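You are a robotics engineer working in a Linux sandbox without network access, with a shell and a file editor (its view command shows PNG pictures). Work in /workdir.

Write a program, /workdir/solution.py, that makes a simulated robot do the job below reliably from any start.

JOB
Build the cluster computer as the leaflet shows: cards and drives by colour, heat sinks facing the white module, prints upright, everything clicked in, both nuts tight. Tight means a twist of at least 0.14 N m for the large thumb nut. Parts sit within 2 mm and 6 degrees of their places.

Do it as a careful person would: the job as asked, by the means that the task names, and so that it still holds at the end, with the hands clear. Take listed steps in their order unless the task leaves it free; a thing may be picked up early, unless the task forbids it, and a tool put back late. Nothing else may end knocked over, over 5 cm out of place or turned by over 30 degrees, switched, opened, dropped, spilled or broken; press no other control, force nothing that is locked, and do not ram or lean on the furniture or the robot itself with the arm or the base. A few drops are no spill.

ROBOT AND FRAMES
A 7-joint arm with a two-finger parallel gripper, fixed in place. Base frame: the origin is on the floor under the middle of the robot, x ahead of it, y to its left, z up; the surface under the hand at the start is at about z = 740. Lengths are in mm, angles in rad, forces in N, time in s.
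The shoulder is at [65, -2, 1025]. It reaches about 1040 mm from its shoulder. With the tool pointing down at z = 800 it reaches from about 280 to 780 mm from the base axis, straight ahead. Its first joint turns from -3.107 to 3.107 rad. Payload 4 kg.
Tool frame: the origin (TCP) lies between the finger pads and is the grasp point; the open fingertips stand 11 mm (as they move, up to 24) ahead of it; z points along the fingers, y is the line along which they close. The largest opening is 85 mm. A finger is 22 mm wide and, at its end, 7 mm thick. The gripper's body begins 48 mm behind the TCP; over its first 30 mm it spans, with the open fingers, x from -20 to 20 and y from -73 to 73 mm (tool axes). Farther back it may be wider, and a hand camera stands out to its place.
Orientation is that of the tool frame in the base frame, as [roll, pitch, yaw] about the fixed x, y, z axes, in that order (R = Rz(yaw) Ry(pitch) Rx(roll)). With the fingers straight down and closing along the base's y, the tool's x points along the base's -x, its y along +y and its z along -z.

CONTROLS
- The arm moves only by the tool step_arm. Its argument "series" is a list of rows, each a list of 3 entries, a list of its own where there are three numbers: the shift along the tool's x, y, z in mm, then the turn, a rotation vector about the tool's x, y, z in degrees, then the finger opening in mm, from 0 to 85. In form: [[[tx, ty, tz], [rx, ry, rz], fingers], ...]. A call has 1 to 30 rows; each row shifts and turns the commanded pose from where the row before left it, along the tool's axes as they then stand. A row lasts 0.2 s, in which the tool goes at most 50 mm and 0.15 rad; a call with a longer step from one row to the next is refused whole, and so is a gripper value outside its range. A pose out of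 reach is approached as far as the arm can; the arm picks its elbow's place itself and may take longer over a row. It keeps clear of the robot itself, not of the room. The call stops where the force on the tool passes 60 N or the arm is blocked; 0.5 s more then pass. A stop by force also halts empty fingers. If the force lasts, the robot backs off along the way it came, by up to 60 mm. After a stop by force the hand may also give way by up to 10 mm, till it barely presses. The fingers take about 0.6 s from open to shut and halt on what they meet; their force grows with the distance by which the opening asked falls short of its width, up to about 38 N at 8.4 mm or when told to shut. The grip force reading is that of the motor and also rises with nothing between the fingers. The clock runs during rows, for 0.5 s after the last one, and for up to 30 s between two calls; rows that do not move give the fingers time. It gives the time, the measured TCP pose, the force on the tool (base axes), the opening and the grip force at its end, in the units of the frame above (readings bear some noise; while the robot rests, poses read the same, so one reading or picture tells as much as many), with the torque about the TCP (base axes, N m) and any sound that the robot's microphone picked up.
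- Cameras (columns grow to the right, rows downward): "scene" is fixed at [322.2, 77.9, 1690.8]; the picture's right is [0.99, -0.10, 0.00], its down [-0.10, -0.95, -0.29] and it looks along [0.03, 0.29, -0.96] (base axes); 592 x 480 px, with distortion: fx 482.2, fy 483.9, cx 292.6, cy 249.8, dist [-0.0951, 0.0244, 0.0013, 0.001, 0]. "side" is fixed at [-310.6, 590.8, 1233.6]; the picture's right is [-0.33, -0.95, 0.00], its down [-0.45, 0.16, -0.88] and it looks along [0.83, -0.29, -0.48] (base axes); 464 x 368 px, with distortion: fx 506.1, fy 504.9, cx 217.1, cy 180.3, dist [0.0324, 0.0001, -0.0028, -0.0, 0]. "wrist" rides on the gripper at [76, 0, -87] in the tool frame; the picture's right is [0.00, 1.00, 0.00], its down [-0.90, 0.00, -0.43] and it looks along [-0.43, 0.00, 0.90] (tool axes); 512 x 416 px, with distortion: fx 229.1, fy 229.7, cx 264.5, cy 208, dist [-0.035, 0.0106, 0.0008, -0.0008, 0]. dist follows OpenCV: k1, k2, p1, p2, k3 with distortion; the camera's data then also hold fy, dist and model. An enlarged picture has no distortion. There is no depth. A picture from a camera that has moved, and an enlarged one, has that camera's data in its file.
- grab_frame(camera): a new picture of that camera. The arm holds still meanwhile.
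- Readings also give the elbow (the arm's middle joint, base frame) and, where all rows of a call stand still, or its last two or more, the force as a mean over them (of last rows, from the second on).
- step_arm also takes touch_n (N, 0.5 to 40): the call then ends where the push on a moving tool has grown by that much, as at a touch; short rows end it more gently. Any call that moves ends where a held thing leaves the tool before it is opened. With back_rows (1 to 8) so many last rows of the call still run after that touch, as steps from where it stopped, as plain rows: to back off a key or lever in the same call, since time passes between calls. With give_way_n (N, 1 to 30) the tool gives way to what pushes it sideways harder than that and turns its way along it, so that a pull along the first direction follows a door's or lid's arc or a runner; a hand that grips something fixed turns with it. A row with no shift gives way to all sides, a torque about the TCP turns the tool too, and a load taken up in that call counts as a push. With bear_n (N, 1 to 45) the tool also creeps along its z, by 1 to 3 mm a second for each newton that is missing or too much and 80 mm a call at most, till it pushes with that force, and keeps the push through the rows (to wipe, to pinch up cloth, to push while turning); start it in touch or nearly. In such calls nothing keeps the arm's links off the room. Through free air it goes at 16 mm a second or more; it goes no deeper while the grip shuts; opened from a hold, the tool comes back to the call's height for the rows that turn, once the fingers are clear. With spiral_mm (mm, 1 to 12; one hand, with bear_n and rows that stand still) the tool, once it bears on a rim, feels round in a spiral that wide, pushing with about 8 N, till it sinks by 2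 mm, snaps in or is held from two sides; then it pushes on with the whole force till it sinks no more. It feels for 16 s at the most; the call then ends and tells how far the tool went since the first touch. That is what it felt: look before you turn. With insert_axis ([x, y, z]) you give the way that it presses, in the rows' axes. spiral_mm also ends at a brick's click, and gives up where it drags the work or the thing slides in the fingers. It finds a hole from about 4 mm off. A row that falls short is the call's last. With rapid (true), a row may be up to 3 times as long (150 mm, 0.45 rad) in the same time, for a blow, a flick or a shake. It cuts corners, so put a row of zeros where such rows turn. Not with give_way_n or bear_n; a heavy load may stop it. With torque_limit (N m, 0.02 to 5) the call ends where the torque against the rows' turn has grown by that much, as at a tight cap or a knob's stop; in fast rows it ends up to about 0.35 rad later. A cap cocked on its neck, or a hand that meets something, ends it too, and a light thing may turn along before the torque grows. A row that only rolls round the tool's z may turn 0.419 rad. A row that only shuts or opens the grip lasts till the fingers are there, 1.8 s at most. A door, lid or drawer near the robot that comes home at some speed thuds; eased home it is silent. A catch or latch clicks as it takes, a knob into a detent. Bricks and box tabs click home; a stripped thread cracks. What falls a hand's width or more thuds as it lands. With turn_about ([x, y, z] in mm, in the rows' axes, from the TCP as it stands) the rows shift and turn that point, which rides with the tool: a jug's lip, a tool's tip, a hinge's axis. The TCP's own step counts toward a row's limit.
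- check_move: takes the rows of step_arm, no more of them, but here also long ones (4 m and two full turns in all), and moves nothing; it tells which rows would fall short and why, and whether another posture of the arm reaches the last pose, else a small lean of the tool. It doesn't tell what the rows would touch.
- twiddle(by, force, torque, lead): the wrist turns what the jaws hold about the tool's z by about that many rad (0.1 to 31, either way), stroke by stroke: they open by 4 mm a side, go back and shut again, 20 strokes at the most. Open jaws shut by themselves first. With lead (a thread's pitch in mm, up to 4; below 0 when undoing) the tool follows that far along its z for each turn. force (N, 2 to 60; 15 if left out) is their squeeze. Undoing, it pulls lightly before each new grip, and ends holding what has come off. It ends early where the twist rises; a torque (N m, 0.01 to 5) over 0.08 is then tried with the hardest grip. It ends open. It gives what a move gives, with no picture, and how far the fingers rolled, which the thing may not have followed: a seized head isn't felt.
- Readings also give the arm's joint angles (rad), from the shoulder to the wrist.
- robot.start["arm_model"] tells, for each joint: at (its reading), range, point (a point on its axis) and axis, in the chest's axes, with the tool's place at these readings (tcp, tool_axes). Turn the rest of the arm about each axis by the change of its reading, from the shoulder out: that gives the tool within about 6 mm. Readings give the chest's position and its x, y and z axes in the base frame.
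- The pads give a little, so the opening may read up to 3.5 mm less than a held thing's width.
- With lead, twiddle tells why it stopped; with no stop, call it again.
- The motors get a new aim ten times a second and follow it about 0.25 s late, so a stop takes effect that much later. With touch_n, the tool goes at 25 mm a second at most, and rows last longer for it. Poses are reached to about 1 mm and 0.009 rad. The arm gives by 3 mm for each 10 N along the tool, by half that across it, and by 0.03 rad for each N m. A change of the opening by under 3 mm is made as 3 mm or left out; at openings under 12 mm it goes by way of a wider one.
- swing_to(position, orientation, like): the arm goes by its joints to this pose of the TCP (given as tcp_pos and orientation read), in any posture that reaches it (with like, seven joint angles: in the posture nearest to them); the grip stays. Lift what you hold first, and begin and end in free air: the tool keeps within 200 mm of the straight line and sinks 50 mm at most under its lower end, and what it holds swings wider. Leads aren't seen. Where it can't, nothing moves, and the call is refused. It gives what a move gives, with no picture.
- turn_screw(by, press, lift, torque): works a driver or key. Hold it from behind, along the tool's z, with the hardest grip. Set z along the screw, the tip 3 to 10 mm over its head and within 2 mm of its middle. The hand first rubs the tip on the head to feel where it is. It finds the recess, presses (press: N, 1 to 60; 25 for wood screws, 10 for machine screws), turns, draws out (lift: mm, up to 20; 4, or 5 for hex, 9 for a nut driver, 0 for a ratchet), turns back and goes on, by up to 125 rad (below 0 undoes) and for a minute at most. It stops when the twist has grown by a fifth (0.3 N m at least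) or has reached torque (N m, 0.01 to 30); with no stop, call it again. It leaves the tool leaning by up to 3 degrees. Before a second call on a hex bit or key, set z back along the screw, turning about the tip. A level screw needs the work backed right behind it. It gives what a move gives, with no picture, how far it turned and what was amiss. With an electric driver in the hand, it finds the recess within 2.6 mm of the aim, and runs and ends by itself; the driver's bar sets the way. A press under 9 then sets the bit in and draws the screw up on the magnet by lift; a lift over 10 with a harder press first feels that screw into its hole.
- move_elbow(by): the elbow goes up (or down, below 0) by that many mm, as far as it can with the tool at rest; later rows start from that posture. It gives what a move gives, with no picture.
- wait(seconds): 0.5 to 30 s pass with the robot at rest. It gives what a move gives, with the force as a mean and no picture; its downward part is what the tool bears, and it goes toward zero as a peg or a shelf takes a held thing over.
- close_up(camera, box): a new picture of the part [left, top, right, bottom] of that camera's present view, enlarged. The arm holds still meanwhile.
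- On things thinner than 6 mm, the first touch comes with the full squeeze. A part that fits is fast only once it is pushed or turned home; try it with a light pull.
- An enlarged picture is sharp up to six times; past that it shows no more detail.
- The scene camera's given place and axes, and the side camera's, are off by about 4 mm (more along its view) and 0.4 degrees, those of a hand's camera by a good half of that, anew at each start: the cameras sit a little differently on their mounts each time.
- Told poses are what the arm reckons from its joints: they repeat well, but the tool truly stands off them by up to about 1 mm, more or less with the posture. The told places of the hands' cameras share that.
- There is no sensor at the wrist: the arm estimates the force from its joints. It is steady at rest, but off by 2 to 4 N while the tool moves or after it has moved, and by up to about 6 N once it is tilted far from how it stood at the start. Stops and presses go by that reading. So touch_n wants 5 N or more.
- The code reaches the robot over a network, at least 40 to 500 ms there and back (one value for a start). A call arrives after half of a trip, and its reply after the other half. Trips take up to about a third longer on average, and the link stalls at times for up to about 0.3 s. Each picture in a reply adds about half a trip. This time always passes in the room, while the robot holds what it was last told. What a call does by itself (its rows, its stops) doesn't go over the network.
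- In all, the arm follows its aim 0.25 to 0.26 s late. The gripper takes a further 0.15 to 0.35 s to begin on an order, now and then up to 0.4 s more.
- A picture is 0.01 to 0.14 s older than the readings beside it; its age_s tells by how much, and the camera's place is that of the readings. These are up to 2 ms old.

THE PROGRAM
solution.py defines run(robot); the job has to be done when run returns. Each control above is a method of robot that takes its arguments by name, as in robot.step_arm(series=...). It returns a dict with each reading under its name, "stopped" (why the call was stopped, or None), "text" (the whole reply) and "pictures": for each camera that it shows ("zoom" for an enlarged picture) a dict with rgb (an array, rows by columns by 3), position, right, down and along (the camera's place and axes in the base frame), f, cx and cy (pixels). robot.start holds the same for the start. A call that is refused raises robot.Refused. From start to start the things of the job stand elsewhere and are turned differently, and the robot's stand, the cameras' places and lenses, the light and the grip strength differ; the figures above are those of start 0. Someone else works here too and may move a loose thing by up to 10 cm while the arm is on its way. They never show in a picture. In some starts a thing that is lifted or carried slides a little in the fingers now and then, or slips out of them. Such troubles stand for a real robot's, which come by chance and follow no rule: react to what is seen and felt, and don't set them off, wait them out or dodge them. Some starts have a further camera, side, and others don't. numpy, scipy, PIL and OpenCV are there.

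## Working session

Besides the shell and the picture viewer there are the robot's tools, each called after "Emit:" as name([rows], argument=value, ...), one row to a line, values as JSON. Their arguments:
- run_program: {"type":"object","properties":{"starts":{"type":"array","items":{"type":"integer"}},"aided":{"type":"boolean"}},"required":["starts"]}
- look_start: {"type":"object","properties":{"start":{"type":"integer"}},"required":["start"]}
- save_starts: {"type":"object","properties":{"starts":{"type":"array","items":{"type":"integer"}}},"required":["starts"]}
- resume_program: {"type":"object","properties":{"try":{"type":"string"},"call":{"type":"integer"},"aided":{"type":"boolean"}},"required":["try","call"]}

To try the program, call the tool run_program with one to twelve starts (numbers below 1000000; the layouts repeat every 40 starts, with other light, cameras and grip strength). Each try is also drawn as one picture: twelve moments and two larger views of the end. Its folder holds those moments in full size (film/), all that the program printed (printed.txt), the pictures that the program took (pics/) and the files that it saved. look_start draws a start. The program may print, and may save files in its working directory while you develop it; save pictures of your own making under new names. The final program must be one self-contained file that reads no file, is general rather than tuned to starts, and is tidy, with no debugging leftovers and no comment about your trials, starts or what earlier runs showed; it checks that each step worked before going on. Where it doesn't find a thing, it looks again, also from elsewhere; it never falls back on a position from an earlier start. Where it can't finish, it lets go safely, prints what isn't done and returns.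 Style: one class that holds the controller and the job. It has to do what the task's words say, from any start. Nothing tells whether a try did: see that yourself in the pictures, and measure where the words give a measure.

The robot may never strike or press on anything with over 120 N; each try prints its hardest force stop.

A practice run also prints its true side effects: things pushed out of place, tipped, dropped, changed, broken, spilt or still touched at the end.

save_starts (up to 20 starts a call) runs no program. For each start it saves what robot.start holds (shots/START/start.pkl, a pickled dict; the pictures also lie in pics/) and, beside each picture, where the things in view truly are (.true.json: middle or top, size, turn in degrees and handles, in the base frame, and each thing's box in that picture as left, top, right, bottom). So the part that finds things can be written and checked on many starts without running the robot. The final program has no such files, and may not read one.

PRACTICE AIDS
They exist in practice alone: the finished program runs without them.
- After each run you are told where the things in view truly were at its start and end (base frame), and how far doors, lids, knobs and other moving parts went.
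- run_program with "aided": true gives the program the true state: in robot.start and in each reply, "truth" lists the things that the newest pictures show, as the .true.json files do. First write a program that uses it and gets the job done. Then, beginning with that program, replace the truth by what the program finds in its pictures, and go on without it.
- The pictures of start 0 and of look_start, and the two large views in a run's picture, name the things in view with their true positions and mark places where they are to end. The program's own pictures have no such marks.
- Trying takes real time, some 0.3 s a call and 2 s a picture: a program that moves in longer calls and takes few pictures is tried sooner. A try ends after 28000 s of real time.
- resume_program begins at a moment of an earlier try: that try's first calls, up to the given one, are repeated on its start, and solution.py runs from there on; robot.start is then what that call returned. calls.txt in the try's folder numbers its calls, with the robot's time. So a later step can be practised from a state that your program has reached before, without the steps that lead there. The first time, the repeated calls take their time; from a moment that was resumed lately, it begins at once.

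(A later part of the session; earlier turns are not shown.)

View /workdir/w/m.png

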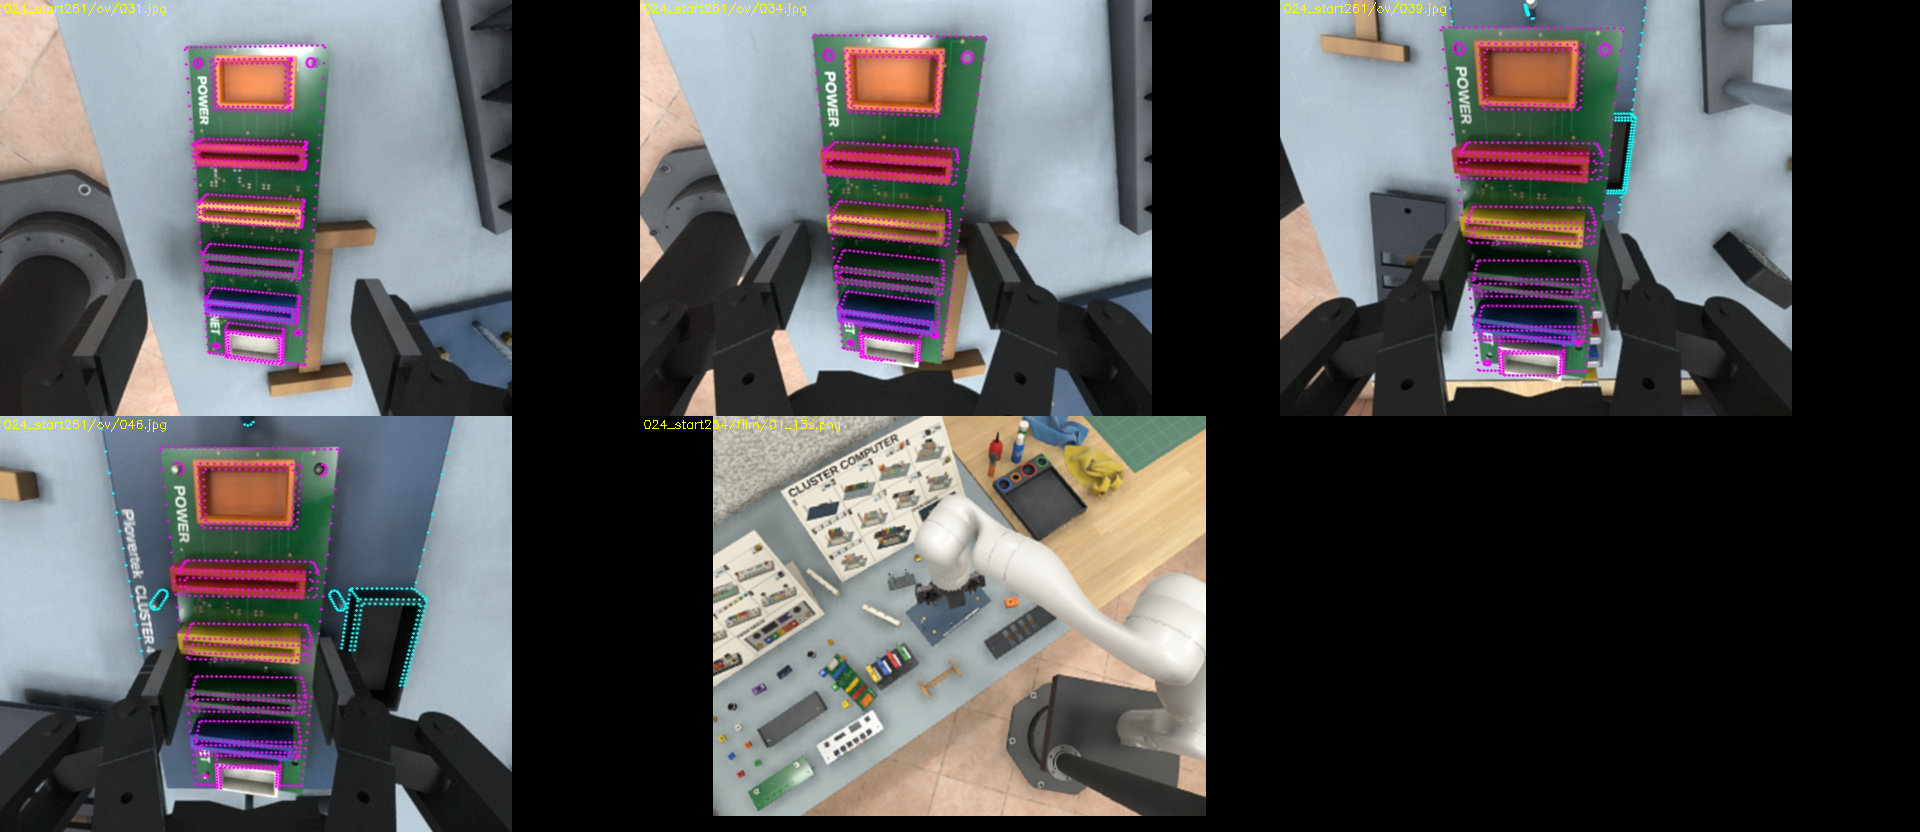

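```bash
cd /workdir; ls; wc -l src/*.py w/*.py; cat src/a_geom.py
```

```text
pics
runs
shots
solution.py
src
start0
w
   425 src/a_geom.py
   164 src/b_parts.py
   242 src/c_find.py
   642 src/d_job.py
    27 w/ba.py
    11 w/ba2.py
    45 w/base.py
    55 w/base2.py
    19 w/crop.py
    14 w/crops.py
     5 w/data.py
   111 w/dev.py
   124 w/devlog.py
    19 w/lay.py
    21 w/lay2.py
     7 w/m_chassis.py
    28 w/m_parts.py
    17 w/mont.py
     9 w/show.py
    14 w/t1.py
    26 w/t2.py
    11 w/t3.py
     7 w/t4.py
    12 w/t5.py
    13 w/t6.py
    28 w/t7.py
     9 w/t8.py
     7 w/tc.py
    21 w/td.py
    34 w/ti.py
    13 w/tl.py
    23 w/tp.py
  2203 total
"""Builds the cluster computer of the leaflet, guided by the wrist camera."""
from functools import lru_cache
from itertools import product
from types import SimpleNamespace

import cv2
import numpy as np
from numpy.linalg import inv
from scipy.spatial.transform import Rotation

X, Y, Z = np.eye(3)
SIGNS = np.array(list(product((-1, 1), repeat=3)))


# ---------------------------------------------------------------- poses (4 x 4 matrices, mm)

def pose(at=(0, 0, 0), turn=(0, 0, 0)):
    """A pose from a place and a rotation vector or matrix."""
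    out = np.eye(4)
    turn = np.asarray(turn, float)
    out[:3, :3] = turn if turn.ndim == 2 else cv2.Rodrigues(turn)[0]
    out[:3, 3] = at
    return out


def apply(frame, points):
    return np.asarray(points, float) @ frame[:3, :3].T + frame[:3, 3]


def offset(frame, other):
    """Shift and rotation vector that lead from one pose to another, in the axes of the first."""
    step = inv(frame) @ other
    return np.r_[step[:3, 3], Rotation.from_matrix(step[:3, :3]).as_rotvec()]


def moved(frame, step):
    return frame @ pose(step[:3], step[3:])


def raised(frame, height):
    return pose(height * Z) @ frame


def backed(tool, distance):
    """A tool pose drawn back, as steeply upward as the plane of the pads allows."""
    return pose(distance * unit(Z - tool[2, 1] * tool[:3, 1])) @ tool


def heading(frame):
    return np.arctan2(frame[1, 0], frame[0, 0])


def wrap(angle):
    return (angle + np.pi) % (2 * np.pi) - np.pi


def pointing_down(at, yaw, pitch=0.0):
    """A tool pose with the fingers down and the camera's side toward yaw."""
    return pose(at, yaw * Z) @ pose(turn=np.pi * X) @ pose(turn=pitch * Y)


def norm(vectors):
    return np.linalg.norm(vectors, axis=-1)


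def unit(vectors):
    return vectors / np.maximum(norm(vectors), 1e-9)[..., None]


# ---------------------------------------------------------------- shapes
# An edge is an array of samples: place, the normals of its two faces, rounding, and its weight
# where it is an outline and where it is a crease.

def edge(places, first, second, rounding=0.0, outline=1.0, crease=1.0):
    out = np.empty((len(places), 12))
    out[:, :3], out[:, 3:6], out[:, 6:9] = places, first, second
    out[:, 9:] = rounding, outline, crease
    return out


def line(start, end, first, second, rounding=0.0, outline=1.0, crease=1.0, spacing=2.0):
    start, end = np.asarray(start, float), np.asarray(end, float)
    length = norm(end - start)
    margin = min(0.8 + rounding, 0.35 * length) / length
    shares = np.linspace(margin, 1 - margin, int(np.clip(length / spacing, 2, 30)))
    return edge(start + shares[:, None] * (end - start), first, second, rounding, outline, crease)


def ring(centre, radius, face=Z, wall=1.0, rounding=0.0, crease=1.0):
    """A circle on a level face; wall is 1 round a peg and -1 in a hole."""
    angles = np.linspace(0, 2 * np.pi, int(np.clip(6 * radius, 12, 40)), endpoint=False)
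    out = np.c_[np.cos(angles), np.sin(angles), 0 * angles]
    return edge(centre + radius * out, face, wall * out, rounding, 1.0, crease)


def window(centre, width, depth, weight=1.0):
    """The rim of a rectangular opening or print in a top face."""
    centre, a, b = np.asarray(centre, float), width / 2 * X, depth / 2 * Y
    return np.vstack([line(centre + s * out - along, centre + s * out + along, Z, -s * unit(out), 0, weight, weight)
                      for out, along in ((a, b), (b, a)) for s in (-1, 1)])


def block(x, y, width, depth, bottom, top, colour=None, rounding=0.0, crease=1.0, foot=1.0, outline=1.0):
    """A box; foot weighs the edges of its underside."""
    centre, half = np.array([x, y, (bottom + top) / 2]), np.array([width, depth, top - bottom]) / 2
    edges = []
    for i, j, k in ((0, 1, 2), (0, 2, 1), (1, 2, 0)):
        for first in (-np.eye(3)[i], np.eye(3)[i]):
            for second in (-np.eye(3)[j], np.eye(3)[j]):
                middle, along = centre + (first + second) * half, np.eye(3)[k] * half
                edges.append(line(middle - along, middle + along, first, second, rounding,
                                  foot if second[2] < 0 else outline, crease))
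    return SimpleNamespace(centre=centre, half=half, round=False, colour=colour, edges=np.vstack(edges),
                           rounding=rounding, corners=centre + SIGNS * half)


def peg(x, y, diameter, bottom, top, colour=None, crease=1.0, foot=1.0, outline=1.0, rounding=0.0):
    """An upright cylinder."""
    radius = diameter / 2
    rims = [ring(np.array([x, y, top]), radius, Z, 1.0, rounding, crease),
            ring(np.array([x, y, bottom]), radius, -Z, 1.0, rounding, crease)]
    rims[0][:, 10], rims[1][:, 10] = outline, foot
    sides = []
    for first in (-X, X):
        for second in (-Y, Y):
            corner = np.array([x, y, 0]) + radius * (first + second)
            side = line(corner + bottom * Z, corner + top * Z, first, second, 0, outline, 0)
            side[:, 9] = radius
            sides.append(side)
    return SimpleNamespace(centre=np.array([x, y, (bottom + top) / 2]), round=True, colour=colour,
                           half=np.array([radius, radius, (top - bottom) / 2]), edges=np.vstack(rims + sides),
                           rounding=rounding, corners=np.vstack(rims)[:, :3])


def shape(solids, marks=()):
    """A rigid thing: its solids, and the further edges on their faces."""
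    corners = np.vstack([solid.corners for solid in solids])
    middle = (corners.min(0) + corners.max(0)) / 2
    return SimpleNamespace(solids=solids, marks=list(marks), corners=corners, middle=middle,
                           radius=norm(corners - middle).max(),
                           edges=np.vstack([solid.edges for solid in solids] + list(marks)),
                           skin=np.vstack([corners] + [skin(solid) for solid in solids]))


def joined(things):
    """Placed shapes as one; they may be turned only by half turns about the upright."""
    def carried(edges, at):
        return np.c_[apply(at, edges[:, :3]), edges[:, 3:6] @ at[:3, :3].T, edges[:, 6:9] @ at[:3, :3].T, edges[:, 9:]]

    solids = [SimpleNamespace(**{**vars(solid), 'centre': apply(at, solid.centre), 'corners': apply(at, solid.corners),
                                 'edges': carried(solid.edges, at)}) for thing, at in things for solid in thing.solids]
    return shape(solids, [carried(mark, at) for thing, at in things for mark in thing.marks])


def bounds(thing, at, margin):
    """The corners of a box round a placed shape."""
    return apply(at, thing.middle + SIGNS * (np.ptp(thing.corners, axis=0) / 2 + margin))


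def skin(solid):
    """Points along a solid's edges."""
    points = solid.edges[:, :3].copy()
    if solid.round:
        points[:, :2] = solid.centre[:2] + solid.half[0] * unit(points[:, :2] - solid.centre[:2])
    return points[::2]


def hidden(points, eye, solids, own=False):
    """Which points lie behind solids as seen from the eye; own solids spare the points on their surface."""
    ray = eye - points
    ray = np.where(abs(ray) < 1e-6, 1e-6, ray)
    out = np.zeros(len(points), bool)
    for solid in solids:
        start = points - solid.centre
        half = np.maximum(solid.half + (-0.3 - 0.45 * solid.rounding if own else 0.3), 0.05)
        low, high = (-half - start) / ray, (half - start) / ray
        enter, leave = np.minimum(low, high).max(1).clip(0), np.maximum(low, high).min(1)
        hit = enter < np.minimum(leave, 1)
        if solid.round:
            nearest = np.clip(-(start * ray)[:, :2].sum(1) / (ray[:, :2] ** 2).sum(1), enter, leave)
            hit &= norm((start + nearest[:, None] * ray)[:, :2]) < half[0]
        out |= hit
    return out


def distance(points, solids):
    """How far the nearest of the points is from the solids; below zero inside one."""
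    least = np.inf
    for solid in solids:
        out = abs(points - solid.centre)
        if solid.round:
            out = np.c_[norm(out[:, :2]), out[:, 2]] - solid.half[1:]
        else:
            out = out - solid.half
        least = min(least, (norm(out.clip(0)) + out.max(1).clip(None, 0)).min(initial=np.inf))
    return least


def clearance(thing, at, others, enough=15.0):
    """The room between a shape and other placed shapes, up to what is enough."""
    least = enough
    for other, frame in others:
        for (one, two, step) in ((other, thing, inv(at) @ frame), (thing, other, inv(frame) @ at)):
            if distance(apply(step, one.middle)[None], two.solids) > one.radius + least:
                break
            points = apply(step, one.skin)
            near = (points > two.corners.min(0) - least) & (points < two.corners.max(0) + least)
            least = min(least, distance(points[near.all(1)], two.solids))
    return least


# ---------------------------------------------------------------- the robot

SHOULDER = np.array([60.0, 0.0, 1025.0])
UPPER_ARM, FOREARM, HAND = 420.7, 314.5, 309.5
REACH = 726.0
CAMERA_MOUNT = np.array([76.0, 0.0, -87.0])


def finger_reach(gap):
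    """How far the fingertips stand ahead of the TCP at an opening."""
    return np.sqrt(57.5 ** 2 - (gap / 2 - 5.6) ** 2) - 33.3


@lru_cache(None)
def hand_shape(gap, whole=True):
    """The gripper in the tool frame, with or without the wrist and its cameras."""
    tip = finger_reach(gap)
    solids = [block(0, 0, 74, 76, -100, -65)]
    for side in (-1, 1):
        solids += [block(0, side * (gap / 2 + 3.75), 22, 7.5, tip - 38, tip - 3),
                   block(0, side * (gap / 2 + 3.75), 17, 7.5, tip - 3, tip),
                   block(0, side * (gap / 2 + 7), 14, 14, tip - 38, tip - 9),
                   block(0, side * (gap / 2 + 12), 28, 22, tip - 60, tip - 38),
                   block(0, side * (gap / 4 + 41), 22, gap / 2 + 22, -96, tip - 56)]
        for share in (0.2, 0.5, 0.8):
            y, z = 13 + share * (gap / 2 - 5.6), -84 + share * (tip + 33)
            solids.append(block(0, side * y, 39, 9 + gap / 10, z - 11, z + 13))
    if whole:
        solids += [block(66, 0, 48, 28, -102, -73), block(-47, 0, 20, 40, -112, -74),
                   block(48, 0, 60, 92, -170, -122), peg(0, 0, 84, -HAND, -78)]
    return shape(solids)


def bearing(point):
    """The direction in which a point lies from the shoulder."""
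    return np.arctan2(point[1] - SHOULDER[1], point[0] - SHOULDER[0])


def posture(tool):
    """A tool pose as the wrist's bearing and radius, the TCP's height, the lean and the twist of the hand."""
    wrist = apply(tool, -HAND * Z)
    turned = pose(turn=-bearing(wrist) * Z) @ tool
    tip = unit(np.cross(-Z, turned[:3, 2])) * lean(tool)
    return np.array([bearing(wrist), norm((wrist - SHOULDER)[:2]), tool[2, 3], tip[0], tip[1],
                     heading(pose(turn=-tip) @ turned)])


def from_posture(values):
    direction, radius, height, tip_x, tip_y, twist = values
    tool = pose(turn=direction * Z) @ pose(turn=(tip_x, tip_y, 0)) @ pointing_down((0, 0, 0), twist)
    tool[:3, 3] = apply(pose(SHOULDER, direction * Z), radius * X) + HAND * tool[:3, 2]
    tool[2, 3] = height
    return tool


def lean(tool):
    return np.arccos(np.clip(-tool[2, 2], -1, 1))


def in_reach(tool, twist=2.8):
    """Whether the arm, with its elbow up, can take this pose."""
    wrist = apply(tool, -HAND * Z) - SHOULDER
    span = norm(wrist)
    if not 250 < span < REACH or norm(wrist[:2]) < 200 or abs(posture(tool)[5]) > twist:
        return False
    bend = np.arccos((FOREARM ** 2 + span ** 2 - UPPER_ARM ** 2) / (2 * FOREARM * span))
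    slope = np.arcsin(wrist[2] / span) - bend
    forearm = np.r_[np.cos(slope) * unit(wrist[:2]), np.sin(slope)]
    return forearm @ tool[:3, 2] > np.cos(1.95)


def drawn_in(tool):
    """The pose, brought toward the shoulder as far as the arm's length demands."""
    values = posture(tool)
    rise = apply(tool, -HAND * Z)[2] - SHOULDER[2]
    values[1] = min(values[1], np.sqrt((REACH - 2) ** 2 - rise ** 2))
    return from_posture(values)


def leaned(tool, about, spare=2.0):
    """The pose, tipped outward about a point as far as the arm's length demands."""
    axis = unit(np.cross(about - SHOULDER, Z))
    for angle in np.radians(np.arange(0, 50)):
        tipped = pose(about, angle * axis) @ pose(-about) @ tool
        if norm(apply(tipped, -HAND * Z) - SHOULDER) < REACH - spare:
            break
    return tipped


def path(start, goal, stride, twist=0.0):
    """Poses that lead from one tool pose to another, swinging round the shoulder and within the wrist's turn.

    twist tells roughly how the wrist is wound at the start.
    """
    first, last = posture(start), posture(goal)
    first[5] = twist + wrap(first[5] - twist)
    swing = abs(last - first)
    count = max(1, int(np.ceil(max(norm(goal[:3, 3] - start[:3, 3]) / stride,
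                                   (abs((last - first)[[0, 5]].sum()) + norm(swing[3:5])) / 0.14))))
    while True:
        poses = [from_posture(first + share * (last - first)) for share in np.linspace(0, 1, count + 1)]
        steps = np.array([offset(a, b) for a, b in zip(poses, poses[1:])])
        if norm(steps[:, :3]).max() < 49 and norm(steps[:, 3:]).max() < 0.148:
            return poses[1:]
        count += 1


# ---------------------------------------------------------------- fitting shapes to pictures

def project(view, points):
    local = apply(inv(view.camera), points)
    return view.centre + view.f * local[..., :2] / np.maximum(local[..., 2:], 1.0)


def sample(image, pixels):
    """The image's values at an array of pixels, n by m by 2."""
    pixels = pixels.astype(np.float32)
    return cv2.remap(image, pixels[..., 0], pixels[..., 1], cv2.INTER_LINEAR, borderMode=cv2.BORDER_REPLICATE)


def in_sight(points, at, view, others):
    """The numbers of those points, given in a frame, that the picture shows past other placed shapes."""
    pixel = project(view, apply(at, points))
    keep = np.flatnonzero(((pixel > 4) & (pixel < np.array(view.image.shape[1::-1]) - 5)).all(1))
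    for other, frame in list(others) + view.cover:
        there, eye = apply(inv(frame) @ at, points[keep]), apply(inv(frame), view.camera[:3, 3])
        near = np.flatnonzero(norm(np.cross(other.middle - eye, unit(there - eye))) < other.radius + 1)
        if len(near):
            keep = np.delete(keep, near[hidden(there[near], eye, other.solids)])
    return keep


def edges_in_view(thing, at, view, others=()):
    """The visible samples of a shape's edges: places and directions in its frame, weights, and their numbers."""
    eye = apply(inv(at), view.camera[:3, 3])
    place, first, second = thing.edges[:, :3], thing.edges[:, 3:6], thing.edges[:, 6:9]
    rounding, outline, crease = thing.edges[:, 9:].T
    axis = place - rounding[:, None] * (first + second)
    ray = unit(eye - axis)
    a, b = (ray * first).sum(1), (ray * second).sum(1)
    both = (a > 0) & (b > 0)
    out = np.where(both[:, None], first + second, abs(b)[:, None] * first + abs(a)[:, None] * second)
    place = axis + rounding[:, None] * unit(out)
    weight = np.where(both, crease, outline) * (np.maximum(a, b) > 0.04)
    keep = np.flatnonzero(weight > 0)
    keep = keep[in_sight(place[keep], at, view, others)]
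    keep = keep[~hidden(place[keep], eye, thing.solids, own=True)]
    return place[keep], np.cross(first[keep], second[keep]), weight[keep], keep


def edge_search(thing, at, view, others, reach):
    """For each visible edge sample, the steps of colour found across it within reach (mm)."""
    place, along, weight, number = edges_in_view(thing, at, view, others)
    if len(place) < 4:
        return None
    points = apply(at, place)
    pixel = project(view, points)
    run = unit(project(view, apply(at, place + 0.1 * along)) - pixel)
    across = np.c_[-run[:, 1], run[:, 0]]
    scale = view.f / apply(inv(view.camera), points)[:, 2]
    span = int(min(reach * np.median(scale), 60)) + 4
    steps = np.arange(-span, span + 1.0)
    grid = pixel[:, None] + steps[None, :, None] * across[:, None]
    profile = sum(sample(view.image, grid + shift * run[:, None]) for shift in (-1.5, 0, 1.5)) / 3
    slope = norm(profile[:, 2:] - profile[:, :-2])
    left, middle, right = slope[:, :-2], slope[:, 1:-1], slope[:, 2:]
    peak = (middle > left) & (middle >= right)
    where = steps[2:-2] + 0.5 * (left - right) / np.minimum(left - 2 * middle + right, -1e-9)
    contrast = middle / (profile[:, 2:-2].mean(2) + 25)
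    strength = peak * np.clip((contrast - 0.015) / 0.08, 0, 1) * np.sqrt(middle / slope.max(1, keepdims=True).clip(1e-6))
    return SimpleNamespace(view=view, place=place, pixel=pixel, across=across, scale=scale, weight=weight,
                           where=where * peak, strength=strength, number=number)


def edge_errors(found, at, width):
    """Each sample's distance (mm) to the step that it most likely belongs to, and the trust in that."""
    shift = ((project(found.view, apply(at, found.place)) - found.pixel) * found.across).sum(1)
    error = (found.where - shift[:, None]) / found.scale[:, None]
    width = np.maximum(width, 0.8 / found.scale)[:, None]
    likely = found.strength * np.exp(-0.5 * (error / width) ** 2)
    total = likely.sum(1)
    return (likely * error).sum(1) / (total + 1e-9), found.weight * total / (total + 0.15)


def edge_slopes(found, at, frame):
    """How each sample moves across its edge (mm) with a small shift and turn in the axes of a frame."""
    local = apply(inv(found.view.camera) @ at, found.place)
    push = np.c_[found.across, -(found.across * local[:, :2]).sum(1) / local[:, 2]]
    push = push @ (inv(found.view.camera) @ frame)[:3, :3]
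    return np.c_[push, np.cross(apply(inv(frame) @ at, found.place), push)]


def fit(thing, at, views, others, spread, frame=None, widths=(2.0, 1.0, 0.5, 0.3)):
    """Brings a shape's edges onto those of the pictures, and tells what share of them is seen there.

    spread is how far the pose may be off: shifts and turns in the axes of frame, or of the shape itself.
    """
    frame = at if frame is None else frame
    rest, step, stiffness = inv(frame) @ at, np.zeros(6), np.diag(np.asarray(spread, float) ** -2)
    for width in widths:
        searches = [edge_search(thing, at, view, others, 3 * width) for view in views]
        searches = [found for found in searches if found]
        for _ in range(4):
            normal, pull, seen, expected = stiffness.copy(), -stiffness @ step, 0.0, 0.0
            for found in searches:
                error, trust = edge_errors(found, at, width)
                slopes = edge_slopes(found, at, frame @ pose(step[:3]))
                weighted = slopes.T * trust * 0.05 / width / widths[-1]
                normal += weighted @ slopes
                pull += weighted @ error
                seen, expected = seen + trust.sum(), expected + found.weight.sum()
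            step += np.linalg.solve(normal, pull)
            at = moved(frame, step) @ rest
    return SimpleNamespace(at=at, step=step, support=seen / (expected + 5), seen=seen)
```

```bash
cd /workdir; cat src/b_parts.py
```

```text
# ---------------------------------------------------------------- the kit
# The chassis frame lies on the table midway between the two rods, with y toward the fan's pocket.
# A part's frame lies in the middle of its underside, with the axes that it has once it is built in.

SLOTS = {'red': -39, 'yellow': -13, 'green': 13, 'blue': 39}
LEAFLET_WIDTH = 420.0
FIN_PITCH = 3.75
STANDOFFS = ((-74, -23), (-74, 23), (74, -23), (58, 23))


def chassis_shape():
    solids = [block(0, 10, 204, 120, 4, 10, 'navy', rounding=0.8, crease=0.5, foot=0.3),
              block(0, 56, 57, 26.6, 10, 21, 'black', crease=0.3)]
    for side in (-1, 1):
        solids += [peg(side * 90, 0, 4.5, 10, 86, crease=0), peg(side * 90, 0, 5, 86, 98, None, 0, 0, rounding=1.2)]
        solids += [peg(side * 26, y, 3.8, 10, 23, crease=0, rounding=1) for y in (-36, 36)]
    for x, y in STANDOFFS:
        solids += [peg(x, y, 6.6, 10, 16), peg(x, y, 2.7, 16, 22, crease=0, rounding=1.2)]
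    return shape(solids, [window((35.9, -45.5, 10), 48.6, 3.3), window((0, 56, 21), 53, 23, 0.5)])


def backplane_shape():
    solids = [block(0, 0, 160, 56, 0, 1.6, 'board', crease=0.3, foot=0.5)]
    marks = [ring(np.array([x, y, 1.6]), 1.6, Z, -1) for x, y in STANDOFFS]
    for colour, x in SLOTS.items():
        solids.append(block(x, 0, 9, 46, 1.6, 13, colour, crease=0.5))
        marks.append(window((x, 0, 13), 4, 42.5, 0.5))
    for colour, x in (('orange', -66), ('white', 66)):
        solids.append(block(x, 0, 19, 31, 1.6, 8, colour, crease=0.5))
        marks.append(window((x, 0, 8), 16, 28, 0.5))
    return shape(solids, marks)


def module_shape(colour):
    return shape([block(0, 0, 22, 34, 6, 28, colour, rounding=0.8, crease=0.6),
                  block(0, 0, 14, 26, 0, 6, crease=0, foot=0.3, outline=0.3)])


def guide_shape():
    marks = []
    for x in SLOTS.values():
        marks.append(line((x - 3.2, 1.5, 41), (x + 3.2, 1.5, 41), Z, Y))
        for side in (-1, 1):
            marks += [line((x + side * 3.2, 6, 41), (x + side * 3.2, 1.5, 41), Z, -side * X),
                      line((x + side * 1.3, 6, 0), (x + side * 1.3, 6, 38), Y, -side * X, 0, 0.5, 0.5, spacing=4)]
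    return shape([block(0, 0, 108, 12, 0, 41, 'white', crease=0.7, foot=0.5)], marks)


def fan_shape():
    body = block(0, 0, 50, 20, 0, 50, 'black', crease=0.1, foot=0.6)
    along_y = (body.edges[:, 4] == 0) & (body.edges[:, 7] == 0)
    body.edges[along_y, 9], body.edges[along_y, 11], body.rounding = 4.0, 0.0, 4.0
    return shape([body])


def card_shape(colour):
    return shape([block(0, 0, 12, 44, 60, 76, colour, rounding=1.5, crease=0.3),
                  block(0, 0, 1.6, 64, 9.5, 60, 'black', crease=0),
                  block(0, 0, 1.6, 40, 0, 9.5, crease=0),
                  block(5.4, 0, 9.2, 34, 17, 47, crease=0.3, foot=0.3, outline=0.3)],
                 [window((0, 0, 76), 4.5, 10)])


def pillar_shape():
    return shape([peg(0, 0, 12, 0, 74, 'grey', foot=0.4)], [ring(np.array([0, 0, 72.8]), 2.8, Z, -1)])


def plate_shape():
    marks = [window((x, 0, 4), 15, 47) for x in SLOTS.values()]
    marks += [ring(np.array([x, 0, 4]), 2.75, Z, -1) for x in (-90, 90)]
    return shape([block(0, 0, 202, 58, 0, 4, 'black', crease=0.2)], marks)


def nut_shape():
    return shape([peg(0, 0, 20, 1.7, 11.9, 'gold', rounding=0.8)], [ring(np.array([0, 0, 11.9]), 2.87, Z, -1)])


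def drive_shape(colour):
    return shape([block(0, 0, 8, 17, 7, 31, colour, rounding=1.5, crease=0.1),
                  block(0, 0, 8, 17, 31, 35, rounding=1.5, crease=0.3),
                  block(0, 0, 3.5, 9, 0, 7, crease=0, foot=0.3, outline=0.3)])


def leaflet_shape(depth, margin=0.0):
    """A leaflet with its foot along x and its print toward z, and so much of the room behind it."""
    return shape([block(0, 148.5, LEAFLET_WIDTH + 2 * margin, 297 + margin, -depth, margin, 'white', crease=0, foot=0)])


def holds(width, tips, slides=(0,), pitches=(0, 10, 20, 30, 45, 60), rolls=(), yaw=0.0, cost=0.0):
    """Ways to take a part across a width, with the fingertips at the height tips.

    tool is the hand's pose in the part's frame once it holds. grip is its pose as it closes: it may be rolled
    aside, and the part then tips into line with the fingers.
    """
    def both_ways(values):
        return sorted({*values, *(-value for value in values)})

    ways = []
    for side, slide, pitch, roll in product((0, np.pi), both_ways(slides), both_ways(pitches), both_ways((0, *rolls))):
        tool = (pose(turn=(yaw + side) * Z) @ pointing_down((slide, 0, tips), 0, np.radians(pitch))
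                @ pose(-finger_reach(width) * Z))
        ways.append(SimpleNamespace(tool=tool, grip=tool @ pose(15 * Z, np.radians(roll) * X) @ pose(-15 * Z),
                                    width=width, gap=width + 10 + abs(roll) / 2,
                                    cost=cost + abs(pitch) / 30 + abs(slide) / 40 + bool(roll) + abs(roll) / 10))
    return ways


def model(name, body, key, stand=0.0, turns=1, shade=None, vivid=0.6):
    """What there is to know for finding a thing.

    key is the patch of colour that it is searched by, stand its height over the table where it is laid
    out, and turns the number of ways round in which it is the same. shade lists points that look darker
    than those half a turn away, and vivid is the share of its colours that shows even from afar. at is its
    pose where that is known, and hint a place where it may be.
    """
    return SimpleNamespace(name=name, kind=name.split()[-1], shape=body, key=key, stand=stand, turns=turns,
                           shade=shade, vivid=vivid, at=None, hint=None, decoys=[])


def kit():
    """The parts in the leaflet's order.

    entry is the height over its seat where a part meets the first rim, and snug the height down to which a
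    light push takes it once it has found its way in. Those that snap need a firm push from there.
    """
    parts = []

    def add(part, seat, entry, snug, ways, snaps=False, turned=False):
        vars(part).update(seat=pose(seat, np.pi * turned * Z), entry=entry, snug=snug, holds=ways, snaps=snaps,
                          seated=False, done=False)
        parts.append(part)

    body = backplane_shape()
    add(model('backplane', body, body.solids[2], 11), (0, 0, 15.5), 7, 4,
        holds(56, -2.5, (0, 8, 48), (0, 8), (5, 10)), True)
    text = np.array([(x, y, 28) for x in (-7, -6, -5, -4, 4, 5, 6, 7) for y in np.arange(-12, -6.5, 0.5)])
    for colour, x in (('white', 67), ('orange', -67)):
        add(model(f'{colour} module', module_shape(colour), block(0, 0, 22, 34, 27, 28, colour), shade=text),
            (x, 0, 17.7), 6, 7.5, holds(34, 12, rolls=(8, 16)) + holds(22, 12, yaw=np.pi / 2, cost=1.0), True)
    notches = np.array([(x + step, 4, 41) for x in SLOTS.values() for step in (-2, -1, 0, 1, 2)])
    for y in (36, -36):
        add(model('guide', guide_shape(), block(0, 0, 108, 12, 35, 41, 'white'), shade=notches),
            (0, y, 9.4), 13, 1.8, holds(12, 24, (0, 18, 36), rolls=(8, 16, 25, 35)), turned=y > 0)
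    add(model('fan', fan_shape(), block(0, 0, 48, 20, 44, 50, 'black'), turns=2), (0, 56, 9), 30, 1.8,
        holds(50, 28, rolls=(6, 12), yaw=np.pi / 2) + holds(20, 42, rolls=(8, 16), cost=3.0))
    plain_side = np.array([(x, y, 47.5) for x in (-7, -8, -9) for y in range(-14, 15, 4)])
    for colour, x in SLOTS.items():
        body = card_shape(colour)
        add(model(f'{colour} card', body, body.solids[0], 4, shade=plain_side, vivid=0.5), (x, 0, 20.5), 21, 9,
            holds(44, 61.5, rolls=(3,)), True)
    for x in (-90, 90):
        add(model('pillar', pillar_shape(), peg(0, 0, 5.6, 73, 74, 'black'), 8, 12), (x, 0, 9.2), 89, 1.8, holds(12, 54))
    body = plate_shape()
    add(model('plate', body, body.solids[0], 12, 2), (0, 0, 83.3), 15, 1.8, holds(58, -2.5, (0, 26, 60), (0, 8), (5, 10)))
    for x in (-90, 90):
        body = nut_shape()
        add(model('nut', body, body.solids[0], turns=12), (x, 0, 87.3), 11, 7.5,
            holds(20, 2.5, pitches=(0,)) + holds(20, 5.5, pitches=(10, 20, 30), cost=1.0))
    for colour, x in SLOTS.items():
        add(model(f'{colour} drive', drive_shape(colour), block(0, 0, 8, 17, 34, 35, 'silver'), 5, 2, vivid=0.35),
            (x, 0, 89), 8, 6.5, holds(17, 20, rolls=(3,)), True)
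    return parts
```

```bash
cd /workdir; cat src/c_find.py
```

```text
# ---------------------------------------------------------------- finding things by their colours
# A tone is the logarithm of the brightness and of the ratios of red and of blue to green, less that of the mat.

GREY = np.array([0.05, -0.025])
HUES = {'red': (-5, 14, 0.4), 'orange': (-46, 12, 0.42), 'yellow': (-80, 12, 0.35), 'gold': (-72, 14, 0.25),
        'green': (-141, 15, 0.3), 'board': (-135, 25, 0.13), 'blue': (141, 20, 0.3), 'navy': (131, 30, 0.1)}


def ramp(values, low, high):
    return np.clip((values - low) / (high - low), 0, 1)


def tones(image):
    logs = np.log(image + 8.0)
    return np.stack([logs.mean(-1), logs[..., 0] - logs[..., 1], logs[..., 2] - logs[..., 1]], -1)


def mat_tone(views):
    """The tone of the bluish grey that most of the pictures' area shows."""
    values = np.vstack([tones(view.image[::6, ::6]).reshape(-1, 3) for view in views])
    values = values[(norm(values[:, 1:] - (-0.06, 0.04)) < 0.2) & (values[:, 0] > 4.3)]
    if len(values) < 100:
        return np.array([5.0, -0.06, 0.04])
    trials = values[::len(values) // 100]
    counts = np.array([(norm((values - trial) / (5, 1, 1)) < 0.025).sum() for trial in trials])
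    return trials[np.argmax(counts * np.exp(2 * trials[:, 0] + 8 * (trials[:, 2] - trials[:, 1])))]


def likeness(tone, colour):
    """How well tones suit the name of a colour, from 0 to 1."""
    light, tint = tone[..., 0], tone[..., 1:] - GREY
    strength = np.hypot(tint[..., 0], tint[..., 1])
    if colour in HUES:
        hue, span, least = HUES[colour]
        off = np.degrees(abs(wrap(np.arctan2(tint[..., 1], tint[..., 0]) - np.radians(hue))))
        match = ramp(off, span + 10, span) * ramp(strength, 0.7 * least, 1.3 * least)
        return match * ramp(light, -0.1, -0.22) * ramp(strength, 0.45, 0.3) if colour == 'navy' else match
    plain = ramp(strength, 0.2, 0.13)
    if colour == 'white':
        return plain * ramp(tone[..., 1] - tone[..., 2], 0.055, 0.105) * ramp(light, -0.9, -0.6)
    if colour == 'silver':
        return plain * ramp(light, -0.4, 0.0)
    if colour == 'black':
        return plain * ramp(light, -0.35, -0.6)
    if colour == 'mat':
        return ramp(np.hypot(tone[..., 1], tone[..., 2]), 0.07, 0.04) * ramp(light, -0.8, -0.55)
    return plain * ramp(light, -1.1, -0.7)


def colour_map(view, colour):
    """A picture's likeness to a colour; for 'open', where it shows the room and not the hand."""
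    if colour not in view.maps:
        if colour == 'open':
            view.maps[colour] = np.ones(view.image.shape[:2], np.float32)
            for body, at in view.cover:
                for solid in body.solids:
                    points = apply(at, np.vstack([solid.corners, skin(solid)]))
                    points = points[apply(inv(view.camera), points)[:, 2] > 5]
                    if len(points):
                        cv2.fillConvexPoly(view.maps[colour], cv2.convexHull(project(view, points).astype(np.int32)), 0)
            view.maps[colour] = cv2.erode(view.maps[colour], np.ones((5, 5)))
        else:
            view.maps[colour] = likeness(tones(view.image) - view.mat, colour).astype(np.float32)
    return view.maps[colour]


def from_above(views, colour, corner, cell, count, heights):
    """A map of where a colour fills all of the given heights, as a mean over the pictures, and their number."""
    total, seen = np.zeros((2, count, count), np.float32)
    for view in views:
        lens = np.array([[view.f, 0, view.centre[0]], [0, view.f, view.centre[1]], [0, 0, 1]]) @ inv(view.camera)[:3]
        warps = [lens @ np.array([[cell, 0, corner[0]], [0, cell, corner[1]], [0, 0, z], [0, 0, 1]]) for z in heights]
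        shown, filled = (np.min([cv2.warpPerspective(colour_map(view, name), warp, (count, count),
                                                     flags=cv2.INTER_LINEAR | cv2.WARP_INVERSE_MAP)
                                 for warp in warps], 0) for name in ('open', colour))
        total += shown * filled
        seen += shown
    return total / (seen + 0.5), seen


def sightings(key, rest, views, centre, radius, most):
    """The likeliest poses of a thing that rests on the table in a given way, and how its patch of colour stands out."""
    half, middle = abs(rest[:3, :3]) @ key.half, apply(rest, key.centre)
    cell = max(1.0, half[:2].min() / 4)
    corner, count = centre[:2] - radius, int(2 * radius / cell)
    heights = centre[2] + middle[2] + (np.array([-0.8, 0.8]) * half[2] if half[2] > 2 else np.zeros(1))
    filled, _ = from_above(views, key.colour, corner, cell, count, heights)
    margin = max(3.0, half[:2].min() / 2)
    steps = cell * np.arange(-int((norm(half[:2]) + 2 * margin) / cell), int((norm(half[:2]) + 2 * margin) / cell) + 1)
    grid = np.stack(np.meshgrid(steps, steps), -1)
    disc = key.round and abs(rest[2, 2]) > 0.9
    yaws = np.linspace(0, np.pi, 1 if disc else int(np.clip(8 * half[:2].max() / half[:2].min(), 18, 36)), False)
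    best, best_yaw = np.zeros((2, count, count), np.float32)
    for yaw in yaws:
        outside = norm(grid) - half[0] if disc else (abs(grid @ pose(turn=yaw * Z)[:2, :2]) - half[:2]).max(-1)
        inner, outer = outside < -0.3, (outside > 0.7) & (outside < 0.7 + margin)
        score = cv2.filter2D(filled, -1, inner / inner.sum() - outer / outer.sum())
        best_yaw[score > best], best = yaw, np.maximum(best, score)
    peaks = np.argwhere((best > 0.12) & (best == cv2.dilate(best, np.ones((9, 9)))))
    peaks = peaks[norm(cell * peaks - radius) < radius]
    peaks = sorted(peaks, key=lambda peak: -best[tuple(peak)])[:most]
    return [(pose(np.r_[corner + cell * peak[::-1], centre[2]], float(best_yaw[tuple(peak)]) * Z)
             @ pose(-middle * (1, 1, 0)) @ rest, best[tuple(peak)]) for peak in peaks]


def face_points(solid):
    """Points spread over a solid's faces, and the normals there."""
    shares = np.array([(a, b) for a in (-0.75, -0.25, 0.25, 0.75) for b in (-0.75, -0.25, 0.25, 0.75)])
    normals = np.repeat(np.vstack([np.eye(3), -np.eye(3)]), len(shares), 0)
    points = np.vstack([np.insert(shares, k, side, 1) for side in (1, -1) for k in range(3)])
    if solid.round:
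        points[:, :2] = unit(points[:, :2]) * np.where(normals[:, 2:] == 0, 1, 0.7)
        normals[:, :2] = points[:, :2] * (normals[:, 2:] == 0)
    return solid.centre + points * solid.half, normals


def colour_match(thing, at, views, others=()):
    """How well the pictures show a shape's colours where they should, from 0 to 1."""
    matches = []
    for solid in thing.solids:
        if solid.colour:
            points, normals = face_points(solid)
            total = weight = 0.0
            for view in views:
                eye = apply(inv(at), view.camera[:3, 3])
                facing = (unit(eye - points) * normals).sum(1)
                keep = np.flatnonzero(facing > 0.15)
                keep = keep[in_sight(points[keep], at, view, others)]
                keep = keep[~hidden(points[keep], eye, thing.solids, own=True)]
                if len(keep):
                    pixels = project(view, apply(at, points[keep]))[None]
                    total += sample(colour_map(view, solid.colour), pixels)[0] @ facing[keep] ** 2
                    weight += facing[keep] @ facing[keep]
            if weight > 0.1:
                matches.append(total / weight)
    return (np.mean(matches) + np.min(matches)) / 2 if matches else 0.0


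def back_to_front(part, at, views, others):
    """Whether the points of a part that should look darker than their opposites look lighter."""
    if part.shade is None:
        return False
    levels = []
    for points in (part.shade, part.shade * (-1, -1, 1)):
        values = []
        for view in views:
            keep = in_sight(points, at, view, others)
            keep = keep[~hidden(points[keep], apply(inv(at), view.camera[:3, 3]), part.shape.solids, own=True)]
            if len(keep):
                values += list(tones(sample(view.image, project(view, apply(at, points[keep]))[None]))[0, :, 0])
        if len(values) < len(points) / 2:
            return False
        levels.append(np.mean(values))
    return levels[0] > levels[1]


def fins_misplaced(at, view):
    """Whether a card shows the stripes of its heat sink where its plain side should be, or the other way round."""
    side = np.sign(apply(inv(at), view.camera[:3, 3])[0])
    heights = np.arange(31, 46, 0.3)
    points = np.array([[(10 * side, y, z) for y in range(-12, 13)] for z in heights])
    levels = tones(sample(view.image, project(view, apply(at, points))))[..., 0].mean(1)
    levels -= np.polyval(np.polyfit(heights, levels, 2), heights)
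    ripple = abs(np.mean(levels * np.exp(2j * np.pi * heights / FIN_PITCH)))
    return (ripple > 0.035) != (side > 0)


def best_views(thing, at, views, most=3):
    """Those pictures that show most of a shape, in most detail."""
    points = thing.skin[::4]
    worth = [len(in_sight(points, at, view, ())) ** 2 * view.f / norm(view.camera[:3, 3] - at[:3, 3]) for view in views]
    return [views[k] for k in np.argsort(worth)[::-1][:most] if worth[k] > 0.2 * max(worth) and worth[k] > 0]


def settle(part, at, views, others, spread):
    """Fits a loose thing to pictures, and rates the result by its edges and its colours."""
    best = best_views(part.shape, at, views)
    tilt = 0.1 if part.kind == 'backplane' or abs(at[2, 2]) < 0.99 else 0.004
    frame = pose(apply(at, part.shape.middle))
    spin = 1e-4 if part.turns > 2 and abs(at[2, 2]) > 0.99 else spread / max(part.shape.radius, 20)
    found = fit(part.shape, at, best, others, (spread, spread, 0.6 + 30 * tilt, tilt, tilt, spin), frame,
                (spread, spread / 2, 0.6, 0.3))
    if back_to_front(part, found.at, views, others):
        found = fit(part.shape, found.at @ pose(turn=np.pi * Z), best, others,
                    (1, 1, 0.6 + 30 * tilt, tilt, tilt, spin), frame, (0.6, 0.3))
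    found.match = colour_match(part.shape, found.at, views, others)
    found.score = found.support * min(1.0, found.match / part.vivid)
    return found


def taken(part, at, others):
    """Whether a part at this pose would be where another thing is, or where it has been mistaken before."""
    spot = apply(at, part.key.centre)
    return (any(distance(apply(inv(frame), spot)[None], other.solids) < 2 for other, frame in others)
            or any(norm(spot - decoy) < 8 for decoy in part.decoys))


def search(part, rests, views, centre, radius, others):
    """The places of a thing round a point on the table that are worth a thought, the best rated first."""
    guesses = []
    for rest in rests:
        for at, contrast in sightings(part.key, rest, views, centre, radius, 40):
            if not taken(part, at, others):
                spot = apply(at, part.key.centre)
                shown = [view for view in views if len(in_sight(part.shape.corners, at, view, ()))]
                for turn in (0, np.pi) if part.kind in ('chassis', 'backplane', 'card') else (0,):
                    guess = pose(spot, turn * Z) @ pose(-spot) @ at
                    guesses.append((contrast * colour_match(part.shape, guess, shown), guess, shown))
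    places = [settle(part, guess @ pose(turn=slope * Y), shown, others, max(3.0, part.shape.radius / 25))
              for promise, guess, shown in sorted(guesses, key=lambda entry: -entry[0])[:10] if promise > 0.04
              for slope in ((0, -0.15, 0.15, -0.3, 0.3) if part.kind == 'backplane' else (0,))]
    return sorted(places, key=lambda found: -found.score)


def leaflet(views, centre):
    """The most evident leaflet behind a point, searched as a sloping sheet of white; None if there is none."""
    cell, count, slope = 6.0, 260, np.radians(60)
    corner, heights = centre[:2] - cell * count / 2, (0, 8, 30, 70, 130)
    maps = []
    for height in heights:
        (white, seen), (mat, _) = (from_above(views, colour, corner, cell, count, [centre[2] + height])
                                   for colour in ('white', 'mat'))
        maps.append(white - 0.3 * seen.clip(0, 1) - 2 * mat if height else -2 * white)
    steps = cell * np.arange(-36, 37)
    grid = np.stack(np.meshgrid(steps, steps), -1)
    best, foot = 0.0, None
    for yaw in bearing(centre) - np.pi / 2 + np.arange(-0.8, 0.8, 0.04):
        along, back = np.moveaxis(grid @ pose(turn=yaw * Z)[:2, :2], -1, 0)
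        score = 0.0
        for height, evidence in zip(heights, maps):
            row = ramp(abs(back - (height / np.tan(slope) if height else -12)), 8, 0) * (abs(along) < LEAFLET_WIDTH / 2)
            score += cv2.filter2D(evidence, -1, row / row.sum())
        if score.max() > best:
            peak = np.unravel_index(score.argmax(), score.shape)
            best, foot = score.max(), pose(np.r_[corner + cell * np.array(peak[::-1]), centre[2]], yaw * Z)
    if foot is None:
        return None
    found = fit(leaflet_shape(3), foot @ pose(turn=slope * X), views, (), (10, 10, 2, 0.01, 1e-3, 0.04), foot,
                (10, 5, 2.5, 1.2))
    return found.at if best * found.support > 0.22 else None
```

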